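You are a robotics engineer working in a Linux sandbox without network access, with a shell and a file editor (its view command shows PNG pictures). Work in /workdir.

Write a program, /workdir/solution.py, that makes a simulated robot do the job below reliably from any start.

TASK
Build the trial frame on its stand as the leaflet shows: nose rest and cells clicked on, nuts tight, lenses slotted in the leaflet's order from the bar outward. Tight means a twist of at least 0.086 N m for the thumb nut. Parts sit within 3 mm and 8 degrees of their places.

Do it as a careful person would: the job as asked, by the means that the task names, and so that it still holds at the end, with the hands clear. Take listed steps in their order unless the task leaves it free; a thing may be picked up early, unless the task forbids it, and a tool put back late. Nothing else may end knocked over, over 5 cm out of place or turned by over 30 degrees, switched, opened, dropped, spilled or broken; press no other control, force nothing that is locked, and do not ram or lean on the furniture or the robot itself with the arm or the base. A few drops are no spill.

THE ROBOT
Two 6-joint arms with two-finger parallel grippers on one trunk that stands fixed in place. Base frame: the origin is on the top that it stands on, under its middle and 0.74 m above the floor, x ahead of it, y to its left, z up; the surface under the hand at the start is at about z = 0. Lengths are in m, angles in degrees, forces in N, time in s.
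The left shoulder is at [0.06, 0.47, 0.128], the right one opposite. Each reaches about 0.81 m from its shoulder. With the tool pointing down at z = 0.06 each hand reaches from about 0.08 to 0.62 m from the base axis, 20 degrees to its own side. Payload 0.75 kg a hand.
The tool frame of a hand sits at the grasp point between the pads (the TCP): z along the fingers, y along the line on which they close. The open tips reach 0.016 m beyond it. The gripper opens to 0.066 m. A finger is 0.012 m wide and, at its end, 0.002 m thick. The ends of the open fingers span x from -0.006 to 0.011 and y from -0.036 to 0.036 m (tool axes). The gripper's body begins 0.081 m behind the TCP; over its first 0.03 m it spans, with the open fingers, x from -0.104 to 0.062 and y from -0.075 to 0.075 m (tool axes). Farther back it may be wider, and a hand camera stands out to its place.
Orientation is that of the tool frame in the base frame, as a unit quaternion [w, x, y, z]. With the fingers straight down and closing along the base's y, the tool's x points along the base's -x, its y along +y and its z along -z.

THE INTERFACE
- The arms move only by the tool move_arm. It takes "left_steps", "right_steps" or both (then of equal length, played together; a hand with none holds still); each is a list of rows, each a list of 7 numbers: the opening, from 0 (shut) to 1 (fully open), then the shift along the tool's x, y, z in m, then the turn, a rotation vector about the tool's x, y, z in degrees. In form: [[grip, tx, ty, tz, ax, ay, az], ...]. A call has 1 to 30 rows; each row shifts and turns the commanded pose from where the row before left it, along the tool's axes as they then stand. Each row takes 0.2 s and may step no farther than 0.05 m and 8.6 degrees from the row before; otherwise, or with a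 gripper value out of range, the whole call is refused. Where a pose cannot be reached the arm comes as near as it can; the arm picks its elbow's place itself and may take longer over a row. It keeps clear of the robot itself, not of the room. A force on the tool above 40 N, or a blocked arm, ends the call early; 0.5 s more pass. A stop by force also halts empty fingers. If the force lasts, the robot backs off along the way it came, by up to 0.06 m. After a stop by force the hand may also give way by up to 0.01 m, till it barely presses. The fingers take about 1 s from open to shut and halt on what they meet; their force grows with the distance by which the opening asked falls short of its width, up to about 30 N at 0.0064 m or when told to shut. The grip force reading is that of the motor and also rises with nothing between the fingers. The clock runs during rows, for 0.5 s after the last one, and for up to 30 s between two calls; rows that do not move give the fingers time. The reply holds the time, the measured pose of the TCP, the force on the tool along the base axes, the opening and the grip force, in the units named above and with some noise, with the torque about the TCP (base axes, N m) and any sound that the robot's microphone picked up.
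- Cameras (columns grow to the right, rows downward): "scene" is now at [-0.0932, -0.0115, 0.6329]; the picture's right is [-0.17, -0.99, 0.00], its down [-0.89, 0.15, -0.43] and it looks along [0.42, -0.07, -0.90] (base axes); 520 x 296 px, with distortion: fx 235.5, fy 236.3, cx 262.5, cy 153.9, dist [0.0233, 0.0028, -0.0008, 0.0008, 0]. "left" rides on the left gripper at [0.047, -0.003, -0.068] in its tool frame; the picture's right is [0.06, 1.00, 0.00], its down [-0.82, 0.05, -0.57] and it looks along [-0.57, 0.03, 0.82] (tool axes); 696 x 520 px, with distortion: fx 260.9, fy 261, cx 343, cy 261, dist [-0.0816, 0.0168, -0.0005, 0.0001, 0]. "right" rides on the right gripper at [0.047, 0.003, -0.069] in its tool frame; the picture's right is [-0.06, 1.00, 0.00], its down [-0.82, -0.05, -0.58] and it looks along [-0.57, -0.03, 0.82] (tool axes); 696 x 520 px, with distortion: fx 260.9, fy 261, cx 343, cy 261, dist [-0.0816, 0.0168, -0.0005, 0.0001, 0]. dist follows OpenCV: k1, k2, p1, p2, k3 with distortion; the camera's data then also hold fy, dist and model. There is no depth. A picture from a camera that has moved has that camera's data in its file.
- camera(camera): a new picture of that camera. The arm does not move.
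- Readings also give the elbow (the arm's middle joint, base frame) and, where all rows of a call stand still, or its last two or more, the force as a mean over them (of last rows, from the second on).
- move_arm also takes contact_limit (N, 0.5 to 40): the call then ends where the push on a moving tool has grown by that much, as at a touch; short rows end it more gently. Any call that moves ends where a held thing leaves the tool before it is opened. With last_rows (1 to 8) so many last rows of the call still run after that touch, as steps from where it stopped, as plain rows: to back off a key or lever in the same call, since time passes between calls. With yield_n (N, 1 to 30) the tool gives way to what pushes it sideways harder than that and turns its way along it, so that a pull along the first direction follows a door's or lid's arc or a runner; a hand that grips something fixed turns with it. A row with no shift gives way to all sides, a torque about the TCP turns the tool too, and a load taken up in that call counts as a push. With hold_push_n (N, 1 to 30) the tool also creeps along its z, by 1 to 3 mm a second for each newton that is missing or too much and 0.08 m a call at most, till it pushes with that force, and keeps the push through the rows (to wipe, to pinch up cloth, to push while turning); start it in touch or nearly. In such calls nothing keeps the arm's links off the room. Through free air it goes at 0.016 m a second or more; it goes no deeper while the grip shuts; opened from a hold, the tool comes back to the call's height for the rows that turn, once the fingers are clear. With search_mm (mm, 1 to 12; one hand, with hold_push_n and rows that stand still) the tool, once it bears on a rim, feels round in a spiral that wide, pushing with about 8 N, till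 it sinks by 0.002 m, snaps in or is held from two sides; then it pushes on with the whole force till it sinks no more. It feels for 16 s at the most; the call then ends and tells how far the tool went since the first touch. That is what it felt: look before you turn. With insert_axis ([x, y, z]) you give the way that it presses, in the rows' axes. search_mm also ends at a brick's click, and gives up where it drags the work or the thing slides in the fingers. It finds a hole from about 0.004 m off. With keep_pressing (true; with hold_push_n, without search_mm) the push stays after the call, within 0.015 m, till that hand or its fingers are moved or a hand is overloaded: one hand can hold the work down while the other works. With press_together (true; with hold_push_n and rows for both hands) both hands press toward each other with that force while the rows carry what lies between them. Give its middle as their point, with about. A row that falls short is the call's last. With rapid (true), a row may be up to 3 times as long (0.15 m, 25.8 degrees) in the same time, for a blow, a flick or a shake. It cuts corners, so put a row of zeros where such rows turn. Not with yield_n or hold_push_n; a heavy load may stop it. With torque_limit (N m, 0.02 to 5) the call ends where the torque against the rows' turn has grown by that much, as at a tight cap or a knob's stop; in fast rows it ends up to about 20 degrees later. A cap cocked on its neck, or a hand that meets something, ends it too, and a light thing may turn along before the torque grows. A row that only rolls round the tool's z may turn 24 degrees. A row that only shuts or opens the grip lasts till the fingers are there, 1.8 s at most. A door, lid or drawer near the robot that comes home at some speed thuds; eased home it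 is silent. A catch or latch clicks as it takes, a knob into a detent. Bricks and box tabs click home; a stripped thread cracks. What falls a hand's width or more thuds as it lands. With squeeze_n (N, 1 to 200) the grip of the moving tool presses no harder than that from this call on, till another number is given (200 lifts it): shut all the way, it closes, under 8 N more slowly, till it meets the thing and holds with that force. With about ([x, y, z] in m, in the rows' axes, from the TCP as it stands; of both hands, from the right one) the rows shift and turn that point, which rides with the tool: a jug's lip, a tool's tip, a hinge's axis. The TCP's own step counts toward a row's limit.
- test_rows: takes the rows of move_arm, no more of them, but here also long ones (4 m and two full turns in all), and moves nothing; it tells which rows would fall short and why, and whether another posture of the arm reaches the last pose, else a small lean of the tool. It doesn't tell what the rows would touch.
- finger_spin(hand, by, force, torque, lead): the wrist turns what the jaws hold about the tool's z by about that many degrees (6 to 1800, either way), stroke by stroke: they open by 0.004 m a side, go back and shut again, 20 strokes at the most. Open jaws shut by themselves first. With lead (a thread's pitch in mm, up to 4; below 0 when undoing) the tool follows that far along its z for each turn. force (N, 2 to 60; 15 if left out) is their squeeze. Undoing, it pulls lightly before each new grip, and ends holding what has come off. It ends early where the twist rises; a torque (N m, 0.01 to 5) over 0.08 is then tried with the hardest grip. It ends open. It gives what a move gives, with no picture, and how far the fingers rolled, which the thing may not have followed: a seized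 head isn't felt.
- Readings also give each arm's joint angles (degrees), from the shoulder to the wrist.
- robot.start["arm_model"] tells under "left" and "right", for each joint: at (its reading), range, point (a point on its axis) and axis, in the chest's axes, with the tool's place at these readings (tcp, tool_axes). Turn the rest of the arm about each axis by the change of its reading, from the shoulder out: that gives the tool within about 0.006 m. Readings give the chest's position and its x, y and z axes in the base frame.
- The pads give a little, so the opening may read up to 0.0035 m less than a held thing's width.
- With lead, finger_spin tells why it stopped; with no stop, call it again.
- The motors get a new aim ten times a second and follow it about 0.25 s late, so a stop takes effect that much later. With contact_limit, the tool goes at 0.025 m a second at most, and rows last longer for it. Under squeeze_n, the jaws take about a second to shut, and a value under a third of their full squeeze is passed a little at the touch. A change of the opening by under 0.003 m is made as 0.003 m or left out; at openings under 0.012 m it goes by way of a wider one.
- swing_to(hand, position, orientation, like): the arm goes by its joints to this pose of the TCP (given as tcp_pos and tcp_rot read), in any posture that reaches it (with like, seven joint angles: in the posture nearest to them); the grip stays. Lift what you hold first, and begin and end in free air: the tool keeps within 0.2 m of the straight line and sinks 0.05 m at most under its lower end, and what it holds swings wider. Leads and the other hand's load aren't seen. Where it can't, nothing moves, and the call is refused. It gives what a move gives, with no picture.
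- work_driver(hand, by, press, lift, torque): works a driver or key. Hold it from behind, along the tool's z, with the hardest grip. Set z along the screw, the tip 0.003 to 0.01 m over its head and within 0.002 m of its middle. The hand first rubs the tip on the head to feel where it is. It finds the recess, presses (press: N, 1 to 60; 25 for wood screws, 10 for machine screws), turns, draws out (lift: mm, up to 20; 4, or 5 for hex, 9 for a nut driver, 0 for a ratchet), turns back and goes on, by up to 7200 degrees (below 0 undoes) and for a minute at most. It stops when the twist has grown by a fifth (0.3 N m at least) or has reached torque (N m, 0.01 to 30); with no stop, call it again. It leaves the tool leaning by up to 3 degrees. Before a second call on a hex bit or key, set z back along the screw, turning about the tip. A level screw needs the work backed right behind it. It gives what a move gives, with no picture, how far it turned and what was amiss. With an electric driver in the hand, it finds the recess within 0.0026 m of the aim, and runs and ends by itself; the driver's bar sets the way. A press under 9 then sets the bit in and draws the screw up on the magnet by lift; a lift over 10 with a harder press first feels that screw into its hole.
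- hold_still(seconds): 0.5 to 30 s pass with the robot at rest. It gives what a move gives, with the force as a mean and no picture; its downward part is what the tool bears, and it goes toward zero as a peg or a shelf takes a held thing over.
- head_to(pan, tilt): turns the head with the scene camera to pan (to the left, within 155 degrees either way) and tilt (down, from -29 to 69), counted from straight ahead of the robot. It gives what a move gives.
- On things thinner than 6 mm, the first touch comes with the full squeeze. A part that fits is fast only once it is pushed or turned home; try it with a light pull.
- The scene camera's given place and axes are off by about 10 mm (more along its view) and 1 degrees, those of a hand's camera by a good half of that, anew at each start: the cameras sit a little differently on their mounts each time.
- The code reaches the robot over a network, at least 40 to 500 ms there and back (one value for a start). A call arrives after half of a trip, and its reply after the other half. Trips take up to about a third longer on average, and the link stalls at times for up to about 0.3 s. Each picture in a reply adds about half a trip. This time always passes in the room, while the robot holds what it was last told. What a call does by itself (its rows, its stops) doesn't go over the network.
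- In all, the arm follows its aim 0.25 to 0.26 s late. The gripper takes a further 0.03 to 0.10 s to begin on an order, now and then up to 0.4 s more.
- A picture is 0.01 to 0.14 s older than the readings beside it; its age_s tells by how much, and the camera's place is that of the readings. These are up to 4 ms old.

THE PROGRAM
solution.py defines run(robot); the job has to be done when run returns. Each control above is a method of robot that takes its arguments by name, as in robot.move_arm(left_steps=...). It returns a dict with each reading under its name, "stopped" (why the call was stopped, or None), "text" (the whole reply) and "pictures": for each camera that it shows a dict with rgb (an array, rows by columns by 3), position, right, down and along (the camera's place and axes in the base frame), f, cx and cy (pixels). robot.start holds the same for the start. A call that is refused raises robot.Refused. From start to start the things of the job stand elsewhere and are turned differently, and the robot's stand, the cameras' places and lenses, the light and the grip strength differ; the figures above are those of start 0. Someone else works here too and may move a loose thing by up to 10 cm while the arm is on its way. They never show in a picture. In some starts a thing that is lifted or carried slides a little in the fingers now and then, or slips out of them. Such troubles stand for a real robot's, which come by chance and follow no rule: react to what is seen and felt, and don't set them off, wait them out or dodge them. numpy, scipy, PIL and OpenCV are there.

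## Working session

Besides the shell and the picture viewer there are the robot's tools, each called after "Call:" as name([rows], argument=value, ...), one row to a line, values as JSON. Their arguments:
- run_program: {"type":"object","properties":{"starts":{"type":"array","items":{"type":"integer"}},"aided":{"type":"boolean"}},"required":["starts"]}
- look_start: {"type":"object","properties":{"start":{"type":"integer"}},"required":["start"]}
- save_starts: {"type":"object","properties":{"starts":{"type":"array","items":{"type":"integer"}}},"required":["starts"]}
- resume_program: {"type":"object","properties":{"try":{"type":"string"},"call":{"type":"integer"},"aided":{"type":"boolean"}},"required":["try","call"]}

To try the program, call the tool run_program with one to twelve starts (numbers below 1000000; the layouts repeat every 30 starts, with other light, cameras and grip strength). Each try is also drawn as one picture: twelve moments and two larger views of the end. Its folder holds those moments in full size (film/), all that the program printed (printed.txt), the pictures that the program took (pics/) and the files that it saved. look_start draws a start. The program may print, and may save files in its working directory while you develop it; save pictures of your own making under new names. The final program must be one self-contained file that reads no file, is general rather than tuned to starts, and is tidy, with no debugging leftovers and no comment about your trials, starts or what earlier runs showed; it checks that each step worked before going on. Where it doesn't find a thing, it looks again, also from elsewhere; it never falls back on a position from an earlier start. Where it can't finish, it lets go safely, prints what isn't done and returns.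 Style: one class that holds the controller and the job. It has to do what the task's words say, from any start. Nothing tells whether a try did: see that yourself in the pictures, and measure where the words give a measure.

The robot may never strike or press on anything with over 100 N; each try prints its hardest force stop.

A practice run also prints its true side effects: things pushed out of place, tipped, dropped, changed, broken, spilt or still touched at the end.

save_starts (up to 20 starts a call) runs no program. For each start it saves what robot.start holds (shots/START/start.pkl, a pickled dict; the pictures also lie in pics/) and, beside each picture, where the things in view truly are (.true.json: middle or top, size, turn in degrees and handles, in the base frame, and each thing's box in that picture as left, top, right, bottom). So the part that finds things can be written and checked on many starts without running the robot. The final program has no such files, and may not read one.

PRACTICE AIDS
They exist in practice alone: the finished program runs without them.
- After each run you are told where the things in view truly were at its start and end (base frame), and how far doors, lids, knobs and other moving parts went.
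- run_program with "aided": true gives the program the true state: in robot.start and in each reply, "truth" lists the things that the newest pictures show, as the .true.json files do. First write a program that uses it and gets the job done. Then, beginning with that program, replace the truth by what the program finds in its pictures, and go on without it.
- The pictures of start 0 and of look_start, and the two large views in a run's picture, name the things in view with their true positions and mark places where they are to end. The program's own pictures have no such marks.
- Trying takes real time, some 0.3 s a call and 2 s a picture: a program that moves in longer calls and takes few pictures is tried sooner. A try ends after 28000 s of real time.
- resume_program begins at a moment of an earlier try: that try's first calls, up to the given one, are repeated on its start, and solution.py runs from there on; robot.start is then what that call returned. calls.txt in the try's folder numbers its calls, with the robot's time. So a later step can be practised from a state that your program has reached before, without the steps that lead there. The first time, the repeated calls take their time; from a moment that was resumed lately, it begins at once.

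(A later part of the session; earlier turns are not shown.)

```bash
cd /workdir && wc -l src/*.py && cat x_exp.py | head -50
```

```text
   238 src/a_geom.py
   104 src/b_models.py
   329 src/c_vision.py
   190 src/d_arms.py
   162 src/e_things.py
   267 src/f_control.py
   166 src/g_look.py
   117 src/h_travel.py
   221 src/i_find.py
   188 src/j_plan.py
   379 src/k_hands.py
   133 src/l_job.py
     4 src/m_run.py
  2498 total
RESUME='/workdir/runs/030_start89/states/372.pkl'
def experiment(B):
    nut=B.parts[6]; roll=B.roll; n=[0]
    def where(arm,tag):
        T=inv(B.goal_of(nut))@B.place_of(arm); p=carry(T,(0,0,16))
        B.note(tag,'axis',p,'lean',T[:2,2]*57.3,'head',float(yaw_of(T)),'op',float(arm.opening),arm.force)
    def shot(arm):
        v=B.snap(arm); tr={t['name']:t for t in B.truth}
        B.note('   truth',f'#{B.shot}',[(t['name'][:6],t['centre'],t['tilt']) for t in B.truth if t['name'] in('bridge bar','side arm','thumb nut') and t['centre'][2]>0.055])
    def r(arm,*moves):
        if len(moves)==3 and n[0]%5==1:
            roll(arm,(moves[0][0],0)); where(arm,' shut'); shot(arm)
            roll(arm,moves[0],moves[1]); where(arm,' turned'); shot(arm)
            roll(arm,moves[2]); where(arm,'stroke'); shot(arm)
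        else:
            if len(moves)==1: where(arm,'before')
            roll(arm,*moves); where(arm,'stroke')
        n[0]+=1
    B.roll=r
    for _ in range(2): B.attempt(B.advance,nut)
```

```bash
cd /workdir && cat src/l_job.py
```

```text
    # -- The job ---------------------------------------------------------------------------------

    def add_parts(self):
        """The parts in the leaflet's order, each with the thing that it goes on and its pose there."""
        sides = (-1, 'left'), (1, 'right')
        bar = self.add_thing('bar', 'bar', self.stand, pose((0, -30, 76)))
        self.add_thing('nose rest', 'nose rest', bar, pose())
        cells = {side: self.add_thing(word + ' cell', 'cell', bar, pose((32 * side, 0, 0))) for side, word in sides}
        for (model, z), (side, word) in itertools.product((('side arm', 0), ('nut', 3)), sides):
            self.add_thing(f'{word} {model}', model, bar, pose((70 * side, 0, z)))
        for slot, side in itertools.product(range(3), cells):
            name = LENS_ORDER[side][slot] + ' lens'
            self.add_thing(name, name, cells[side], pose((0, SLOTS[slot], -36.3)))
        return self.things[len(self.plates):]

    def recover(self):
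        """After a setback: let go of what is not held properly, and get the hands up and free."""
        for arm in self.arms:
            if arm.load and arm.opening < arm.bite - min(3, arm.bite / 2):
                self.lose(arm.load)
            if arm.load is None and 66 * arm.grip < arm.opening - 0.5:
                self.set_grip(arm, arm.opening + 8)
            path = self.rise(arm, arm.q)
            if len(path) > 1:
                self.move(arm, path, 12, learn=False)

    def attempt(self, step, *arguments):
        """Do a step, and after a setback get the hands free again; tells whether the step went through."""
        self.heard = ''
        try:
            step(*arguments)
        except Setback as setback:
            self.trouble = str(setback)
            self.note('SETBACK', setback)
            self.recover()
            return False
        return True

    def review_load(self, arm):
        """Have another look at a part that did not show in the hand, against the bare bench."""
        thing = arm.load
        thing.reviews += 1
        view = thing.reviews < 4 and self.look_at(self.bare_spots(thing)[0], 150, arms=[arm])
        thing.examined = bool(view) and thing in view.seen
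        if not thing.examined:
            self.set_aside(arm)

    def make_way(self, thing):
        """There is no way to a part's place: put it down anew, look again, or take a loose neighbour away."""
        def apart(part):
            return -depth_in(part.shape, carry(inv(self.place_of(part)) @ self.place_of(thing), thing.shape.hull), 40).max()

        thing.examined, thing.impasses = False, thing.impasses + 1
        if thing.state == 'held':
            self.set_aside(thing.parent)
        elif thing.impasses > 1:
            loose = [part for part in self.parts if part is not thing and part.state == 'loose' and part.kind != 'lens']
            for part in sorted((part for part in loose if apart(part) < 40), key=apart):
                if not part.examined:
                    self.examine(part)
                if part.state == 'loose' and (ways := self.ways_to_pick(part)):
                    min(ways.values(), key=lambda way: way[0])[1]()
                    break

    def advance(self, thing):
        """Do the next thing that a part needs."""
        holder = next((arm for arm in self.arms if arm.load and arm.load is not thing), None)
        if not all(plate.examined for plate in self.plates):
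            self.survey()
        elif holder and (thing.examined or thing.state != 'placed'):
            self.set_aside(holder)
        elif thing.state == 'unseen':
            self.find(thing)
        elif thing.state == 'held' and not thing.examined:
            self.review_load(thing.parent)
        elif not thing.examined:
            self.examine(thing)
        elif thing.state != 'placed':
            (self.plan(thing) or functools.partial(self.make_way, thing))()
        elif thing.kind == 'nut':
            (self.run_down if thing.run > 30 else self.tighten)(thing)
        elif thing.kind == 'bar' and thing.pushes < 5:
            self.reseat(thing)
        elif thing.kind == 'lens' or thing.pushes > (5 if self.seated(thing) else 1):
            self.lay(thing, self.place_of(thing))
        else:
            self.push_home(thing)

    def undone(self):
        return [part for part in self.parts if not (part.done and part.examined)]

    def work(self):
        """Go on with the first part that is not done; tells whether all got done within a fair number of steps."""
        while self.undone():
            thing = self.undone()[0]
            thing.steps += 1
            if thing.steps + 3 * thing.impasses > MOST_STEPS:
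                return False
            self.attempt(self.advance, thing)
        return True

    def check_frame(self):
        """Look over the finished frame from several sides; a part that does not show in its seat is to be examined."""
        views = self.look_around(carry(self.place_of(self.stand), (0, -25, 60)), 170, 3)
        for part in self.parts:
            fit = views and self.seat_fit(views, part)
            part.examined = bool(fit) and merit(fit) > FAINT and self.seated(part, fit.place)
            part.askew = part.kind == 'lens' and (not part.examined or abs(rotvec(inv(self.goal_of(part)) @ fit.place)[1]) > 12)
            self.note('final', part.name, part.examined, float(merit(fit)), fit.count, *self.misfit(part, fit.place), float(rotvec(inv(self.goal_of(part)) @ fit.place)[1]))

    def finish(self):
        """Stand the lenses' tabs upright and check the frame, till all is well or that has been tried thrice."""
        for _ in range(3):
            for cell, slots in itertools.product(self.parts[2:4], ((0, 1), (1, 2))):
                if any(lens.askew for lens in self.riders(cell)):
                    self.attempt(self.straighten, cell, slots) or self.attempt(self.straighten, cell, slots)
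            self.attempt(self.check_frame)
            if not self.undone() and not any(part.askew for part in self.parts) or not self.work():
                return

    def build(self):
        """The whole job. Whatever comes of it, the hands end empty and clear, and what is not done is told."""
        if any(self.attempt(self.get_bearings) for _ in range(3)) and self.work():
            self.finish()
        for arm in self.arms:
            for _ in range(2):
                if arm.load:
                    self.attempt(self.set_aside, arm)
        for arm in self.arms:
            self.attempt(self.park, arm)
        if self.undone():
            print('Not done:', ', '.join(part.name for part in self.undone()) + '. Last trouble:', self.trouble)
```

```bash
cd /workdir && cat src/k_hands.py
```

```text
    # -- Handling the parts ----------------------------------------------------------------------

    def hover(self, arm, tool):
        """Travel to straight above a pose, with the hand and its load over the top of things."""
        height = max(30, CEILING - 10 - carry(tool, self.extent(arm))[:, 2].min())
        self.travel(arm, self.posture(arm, lifted(tool, height)))

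    def glide(self, arm, tool, pace=12.0):
        self.follow(arm, self.line_to(arm, tool), pace)

    def back_off(self, arm, direction, distance):
        """Move away from something, first along the fingers if they are empty, whatever the commanded pose is."""
        first = self.place_of(arm) @ pose((0, 0, 0 if arm.load else -10))
        self.move(arm, self.line_to(arm, first, pose((distance - 10 * (not arm.load)) * direction) @ first), 10, learn=False)

    def see(self, arm, thing, *others):
        """Look at a part or a plate that has to show, and to be where it was; so has the hand's load."""
        def middle(node):
            return inv(self.place_of(arm)) @ self.place_of(node) @ pose(node.shape.middle)

        before = {node: middle(node) for node in (thing, arm.load) if node}
        view = self.look(arm, thing, *others)
        for node, was in before.items():
            # A lens in the hand is seen edge on, if at all; the fingers' opening vouches for it.
            felt = node is arm.load and node.kind == 'lens' and abs(arm.opening - arm.bite) < 0.7
            if not felt and not any(seen is node or seen.parent is node for seen in view.seen):
                node.examined = False
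                raise Setback(f'the {node.name} does not show')
            shift, turn = np.linalg.norm(np.split(gap(middle(node), was), 2), axis=1)
            if shift > 12 or (turn > 12 and node.kind != 'nut'):
                raise Setback(f'the {node.name} has moved')
        return view

    def approach(self, arm, target, along, keys, things, tolerance, aside=np.zeros(3)):
        """Bring the tool exactly to a pose from a little way off, looking on the way. The target gives that pose."""
        def before(distance, share=0):
            return pose(share * aside - distance * along) @ target()

        for attempt in range(4):
            trim = arm.trim if attempt else np.zeros(6)
            away = gap(target(), self.place_of(arm))[:3] @ along
            self.follow(arm, self.line_to(arm, before(max(16, away - 12), 1), before(16, 1)), 10)
            if attempt == 0:
                self.see(arm, *things)
            arm.trim = trim
            for distance, share in (12, 0.3), (8.5, 0), (5.5, 0), (2.5, 0), (0, 0):
                self.check(arm, self.inch(arm, before(distance, share), keys.mean(0), along))
            if arm.load and attempt < 2:
                self.see(arm, *things)
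            if np.linalg.norm(self.aside(arm, target(), keys, along), axis=1).max() < tolerance + 0.25 * attempt:
                return
        raise Setback(f'the {arm.name} hand does not come into line')

    def lower(self, arm, tool, key, depth, up=EZ):
        """Go on down to some depth below a pose, or till the hand bears on something or a clip snaps.

        Gives how high above the pose the key point of the tool stays.
        """
        def height(place):
            return (carry(place, key) - carry(tool, key)) @ up

        asked, here = height(links(arm.name, arm.wanted, arm.errors)[-1]), height(self.place_of(arm))
        free, self.touched = arm.force, True
        while here > 0.4 - depth and asked > here - 9 and 'snap' not in self.heard:
            asked -= np.clip(here + depth, 0.8, 3)
            stopped = self.inch(arm, pose(asked * up) @ tool, key, -up)
            last, here = here, height(self.place_of(arm))
            self.note('lower', float(asked), float(here), arm.force, FrameBuilder.aside(self, arm, tool, key[None], up)[0])
            if stopped or ((arm.force - free) @ up > 6 and last - here < 0.8):
                break
        return here

    def press(self, arm, key, most, travel):
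        """Press straight down ever harder, till a clip snaps or the hand has sunk by some way or slides aside."""
        start, lead = carry(self.place_of(arm), key), yielding(arm.name, arm.q, key, -EZ)
        rest = arm.q + drag(arm.q, np.sign(lead) * (0, 1, 1, 0, 0, 0)) + arm.bias[1]
        for push in range(4, 70, 4):
            shift = carry(self.place_of(arm), key) - start
            self.note('press', shift, float(arm.force[2]))
            if ('snap' in self.heard or not arm.sure or arm.force[2] > most
                    or shift[2] < -travel or np.linalg.norm(shift[:2]) > 2.5):
                break
            self.send(arm, [rest + push * lead])

    def take_hold(self, arm, thing, grasp):
        """Shut the fingers on a part, which they turn and centre between them."""
        self.set_grip(arm, 0)
        if not max(0.8, grasp.width - 4.5) < arm.opening < grasp.width + 1.5:
            raise Setback(f'the {thing.name} is not between the fingers as it should be')
        local, pinch = inv(self.place_of(arm)) @ self.place_of(thing), carry(grasp.tool, BITE)
        axis = local[:3, :3] @ grasp.tool[:3, 1]
        turned = rot(unit(np.cross(axis, EY)) * angle_between(axis, EY)) @ local[:3, :3]
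        local = pose(carry(local, pinch) * (1, 0, 1), turned) @ pose(-pinch)
        self.put(thing, arm, self.place_of(arm) @ local, 'held')
        self.loosen(thing, (1, 0.4, 1, 1, 3, 1.5))
        arm.load, arm.bite = thing, arm.opening
        thing.width, thing.examined, thing.reviews = grasp.width, True, 0
        for rider in self.riders(thing):
            rider.examined = False

    def let_go(self, arm, opening):
        self.relax(arm)
        arm.load = None
        self.set_grip(arm, opening)
        self.back_off(arm, EZ, 35)

    def pick(self, arm, thing, grasp, turn, opening):
        def target():
            return self.place_of(thing) @ grasp.tool

        self.lay(thing, self.place_of(thing) @ turn)
        thing.failed.append((arm, grasp))
        arm.grip = opening / 66
        self.hover(arm, target())
        self.see(arm, thing)
        self.approach(arm, lambda: lifted(target(), 2), -EZ, BITE[None], [thing], 1.2)
        thing.examined = False
        # Where the fingertips have to come close to the top that the part lies on, they feel for that top.
        spare = self.headroom(target(), opening)
        if self.lower(arm, target(), BITE, 3 if spare < 1 else 0) > 3:
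            raise Setback(f'the fingers do not get down beside the {thing.name}')
        self.relax(arm)
        self.take_hold(arm, thing, grasp)
        self.back_off(arm, EZ, 25)
        self.see(arm, thing)
        thing.failed.pop()

    def hand_over(self, thing, grasp, place):
        giver = thing.parent
        taker = self.other(giver)

        def target():
            return self.place_of(thing) @ grasp.tool

        self.travel(giver, joints_for(giver.name, place @ inv(thing.local), giver.errors))
        self.loosen(thing, CARRIED)
        self.see(giver, thing)
        taker.grip = min(66, grasp.width + 12) / 66
        self.travel(taker, joints_for(taker.name, target() @ pose((0, 0, -STAND_OFF)), taker.errors), beside=True)
        width = thing.width
        try:
            self.see(taker, thing)
            self.glide(taker, target() @ pose((0, 0, -40)))
            self.see(taker, thing)
            self.approach(taker, target, target()[:3, 2], BITE[None], [thing], 1.2)
            self.take_hold(taker, thing, grasp)
        except Setback:
            thing.failed.append((taker, grasp))
            self.set_grip(taker, grasp.width + 12)
            self.back_off(taker, -self.place_of(taker)[:3, 2], STAND_OFF / 2)
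            raise
        giver.load = None
        self.set_grip(giver, width + 10)
        self.back_off(giver, -self.place_of(giver)[:3, 2], STAND_OFF)
        self.see(taker, thing)

    def lay_down(self, arm, thing, place):
        """Put a part down on the bench, to take it anew."""
        def target():
            return place @ inv(thing.local)

        self.hover(arm, target())
        self.loosen(thing, CARRIED)
        self.see(arm, thing)
        self.glide(arm, lifted(target(), 9))
        self.lower(arm, target(), BITE, 4)
        self.lay(thing, place)
        self.let_go(arm, thing.width + 12)
        thing.examined = thing in self.look(arm, thing).seen

    def set_aside(self, arm):
        """Put down on a bare spot, by feel, what a hand holds in a way that is not known or of no use."""
        thing = arm.load
        found = next(filter(None, (self.viewpoint(arm, spot, 150, tilts=(9,)) for spot in self.bare_spots(thing))), None)
        if found is None:
            raise Setback(f'there is no room to put the {thing.name} down')
        self.travel(arm, found[1])
        tool = lifted(self.place_of(arm), 19 - self.place_of(arm)[2, 3])
        self.glide(arm, lifted(tool, min(2 * thing.shape.radius, CEILING - 30)))
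        self.lower(arm, tool, BITE, 0)
        self.lose(thing)
        self.let_go(arm, thing.width + 20)

    # -- Fitting the parts -----------------------------------------------------------------------

    def see_seat(self, arm, thing):
        """Look at the place where a part goes. The bar is free to roll a little in its pockets."""
        bar = self.parts[0]
        if thing is bar:
            self.see(arm, self.stand)
            return
        self.loosen(bar, (0.1, 0.2, 0, 1.5, 0, 0))
        view = self.see(arm, self.stand, thing.base, bar, thing)
        sound = self.seated(bar) if bar in view.seen else self.fit(view, bar).count < 200
        if self.touched and not sound:
            bar.examined = self.touched = False
            raise Setback('the bar is not as it was')

    def rises(self, thing, place=None):
        """How high each of the spots on top of a part stands above where it belongs."""
        tops, place = SEATS[thing.kind].tops, self.place_of(thing) if place is None else place
        return (carry(inv(self.goal_of(thing)) @ place, tops) - tops)[:, 2]

    def height_of(self, thing):
        """How high a part stands on its seat: a nut by the turns that it has left, any other by its looks."""
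        return thing.run * NUT_LEAD if thing.kind == 'nut' else self.rises(thing).max()

    def seated(self, thing, place=None):
        shift, turn = self.misfit(thing, self.place_of(thing) if place is None else place)
        return np.linalg.norm(shift) < 2.6 and turn < 7 and self.rises(thing, place).max() < 2.4

    def expect_seated(self, thing, height):
        self.put(thing, thing.base, self.goal_of(thing) @ pose(height * EZ), 'placed')
        self.loosen(thing, SEATS[thing.kind].play)

    def insert(self, arm, thing, offset, opening):
        """Bring the part in the hand onto its seat, or to an offset from that, and let it go."""
        seat, beside = SEATS[thing.kind], DITHER[thing.misses % len(DITHER)]
        entry, (_, back, up) = seat.entry - offset[2, 3], self.goal_of(thing)[:3, :3].T
        hemmed_in = any(part.base is thing.base and part.state == 'placed' and part.goal[1, 3] < thing.goal[1, 3]
                        for part in self.parts)
        behind = back * (0 if hemmed_in else seat.behind)

        def target(height=0.0):
            return self.goal_of(thing) @ pose((*beside, height)) @ offset @ inv(thing.local)

        self.hover(arm, pose(behind) @ target(entry))
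        self.loosen(thing, CARRIED)
        self.see_seat(arm, thing)
        keys = carry(thing.local, seat.keys)
        self.approach(arm, lambda: target(entry + 1.5), -up, keys, [self.stand, thing.base], 0.8, behind)
        height = self.lower(arm, target(), keys.mean(0), 0 if seat.drop else 3, up)
        if thing.kind == 'nut':
            self.feel_for_stud(arm, thing, target, height)
        elif height > seat.catch and 'snap' not in self.heard:
            thing.misses += 1
            raise Setback(f'the {thing.name} does not go in')
        over_seat = np.linalg.norm(carry(inv(thing.local), BITE)[:2]) < 5
        if thing.kind in CLIPS and over_seat and angle_between(self.place_of(arm)[:3, 2], -EZ) < 20:
            self.press(arm, carry(thing.local, (0, 0, 0)), 24, 3.5)
        thing.done = thing.kind in CLIPS and 'snap' in self.heard
        thing.fitted, thing.run, thing.pushes = True, NUT_RUN, 0
        self.expect_seated(thing, 0 if thing.done else seat.left)
        self.let_go(arm, opening)
        self.check_fit(arm, thing)

    def feel_for_stud(self, arm, nut, target, height):
        """If a nut has not sunk as far as it should, try it a little aside, till it sinks.

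        It is never drawn back up: once its thread has caught, the whole frame would come along.
        """
        key, axes, first = nut.local[:3, 3], self.goal_of(nut)[:3, :3], height
        for beside in PROBES if abs(first - SEATS['nut'].left) > 1.9 else ():
            shift = pose(axes[:, :2] @ beside)
            self.relax(arm)
            for lift in 2, 2.5, 1:
                self.check(arm, self.inch(arm, shift @ target(first + lift), key, -axes[:, 2]))
            if self.lower(arm, shift @ target(first - 4), key, 1, axes[:, 2]) < 1.8:
                break

    def check_fit(self, arm, thing):
        """See how a part sits once the hand has left it; where that is not plain, it is left to be examined."""
        shows = thing in self.look(arm, thing.base, thing).seen
        self.note('sits', shows, *self.misfit(thing, self.place_of(thing)), self.rises(thing))
        if thing.kind in FASTENED:
            thing.examined = thing.done or (shows and self.in_seat(thing, self.place_of(thing)))
        else:
            thing.examined = thing.done = thing.done or (shows and self.seated(thing))

    def come_down_on(self, thing, spot, key, opening, turns, upright=1, stop=3):
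        """Bring a point of an empty hand to just above a spot of a part that is on its seat."""
        arm, local = self.stance(thing, spot, key, opening, turns, upright)

        def target(height=0.0):
            return self.goal_of(thing) @ pose((height + self.height_of(thing)) * EZ) @ local

        arm.grip = opening / 66
        self.hover(arm, target())
        self.see_seat(arm, thing)
        self.approach(arm, lambda: target(stop), -EZ, key[None], [self.stand, thing.base, thing], 0.8)
        return arm, target()

    def push_home(self, thing):
        """Press a part down with the shut fingers, each time a little harder."""
        rises = self.rises(thing)
        arm, tool = self.come_down_on(thing, SEATS[thing.kind].tops[rises.argmax()], TIP, 0, ANY_WAY)
        rise = self.height_of(thing)
        rise += self.lower(arm, tool, TIP, rise + 3.5)
        thing.pushes += 1
        thing.done = abs(rise) < 2.4 and np.sum(rises > 2.4) < 2
        if thing.kind in CLIPS:
            self.press(arm, TIP, 29 + 4 * thing.pushes, rise + 3)
            thing.done = 'snap' in self.heard or (thing.done and thing.pushes > 3)
        self.expect_seated(thing, 0 if thing.done else np.clip(rise, 0, 8))
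        self.relax(arm)
        self.back_off(arm, EZ, 35)
        self.check_fit(arm, thing)

    def reseat(self, bar):
        """Put an end of the bar that has ridden up on its pocket back in, without lifting the other end."""
        spot = np.array([-52, 52])[self.rises(bar).argmax()], 0, -4
        arm, tool = self.come_down_on(bar, spot, BITE, 32, [(0, 0, 0), (180, 0, 0)], stop=0)
        along = self.misfit(bar, self.place_of(bar))[0][0] * self.goal_of(bar)[:3, 0]
        tool, rise = pose(-along) @ tool, self.height_of(bar)
        bar.pushes += 1
        for opening in 20, 12, 5:
            self.set_grip(arm, opening)
        for lift in 1, 1:
            self.check(arm, self.inch(arm, lifted(tool, lift), BITE, -EZ))
        self.lower(arm, tool, BITE, rise + 1)
        self.expect_seated(bar, 0)
        self.let_go(arm, 24)
        self.check_fit(arm, bar)
        for rider in self.riders(bar):
            rider.examined = rider.examined and rider.kind != 'side arm'

    def straighten(self, cell, slots):
        """Stand the tabs of two lenses in a cell upright, by closing the fingers loosely on them from both sides."""
        spot = 0, np.mean([SLOTS[slot] for slot in slots]), -3.7
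        arm, _ = self.come_down_on(cell, spot, TIP, 54, ALONG, stop=0)
        for opening in 42, 30, 21, 15.5, 30, 41:
            self.set_grip(arm, opening)
        self.back_off(arm, EZ, 35)

    def surround(self, nut, key):
        """Bring the open fingers down around a nut; gives the arm, and how far it can roll back and forth there.

        A push along the bar would lever the bar's other end out of its pocket. So the fingers close
        across the bar, a little inward of the nut, and the strokes are short.
        """
        def clear(angle):
            q = arm.q - SIDE[arm.name] * angle * np.eye(6)[5]
            return abs(q[5]) < 160 and self.hand_gap(arm, q, NUT_WIDTH + 10) > 0

        arm, tool = self.come_down_on(nut, (-0.5 * np.sign(nut.goal[0, 3]), 0, 5.5), key, NUT_WIDTH + 10, ACROSS, 4)
        self.lower(arm, tool, key, 0)
        self.relax(arm)
        back, forth = (max([0, *itertools.takewhile(clear, range(5 * way, 40 * way, 5 * way))], key=abs)
                       for way in (-1, 1))
        if forth - back < 25:
            raise Setback(f'there is no room to turn the {nut.name}')
        return arm, back, forth

    def leave_nut(self, arm, nut):
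        self.set_grip(arm, NUT_WIDTH + 10)
        self.expect_seated(nut, self.height_of(nut))
        self.back_off(arm, EZ, 25)
        self.check_fit(arm, nut)

    def run_down(self, nut):
        """Run a nut some way down its stud, with a light grip."""
        arm, back, forth = self.surround(nut, np.array([0.3, 0, 16]))
        count = math.ceil(min(nut.run, 1100) / (forth - back))
        stroke = min(nut.run, 1100) // count
        self.roll(arm, (NUT_WIDTH + 10, back))
        for _ in range(count):
            nut.run -= stroke
            self.roll(arm, (NUT_WIDTH - 2.5, stroke), (NUT_WIDTH - 2.5, 0), (NUT_WIDTH + 8, -stroke))
        self.leave_nut(arm, nut)

    def tighten(self, nut):
        """Turn a nut on in small steps with the hardest grip, till the wrist feels that it is tight."""
        arm, back, forth = self.surround(nut, np.array([1.7, 0, 16]))
        back, twists = max(back, -30), [0.0] * 8
        count = (min(forth, 30) - back) // 3
        for k in range(4 * count):
            if k % count == 0:
                self.roll(arm, (NUT_WIDTH + 10, -3 * count if k else back))
            self.roll(arm, (0, 3))
            if not NUT_WIDTH - 4 < arm.opening < NUT_WIDTH + 2:
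                nut.examined = False
                raise Setback(f'the {nut.name} is not between the fingers')
            twists.append(-arm.torque @ links(arm.name, arm.q)[-1][:3, 2] - WRIST_FRICTION)
            nut.done = np.mean(twists[-3:]) > 1.4 * TIGHT or np.mean(twists[-8:]) > TIGHT
            if nut.done:
                break
        self.note('twists', len(twists) - 8, ' '.join(f'{t * 100:.0f}' for t in twists[8:]), arm.force)
        self.leave_nut(arm, nut)
```

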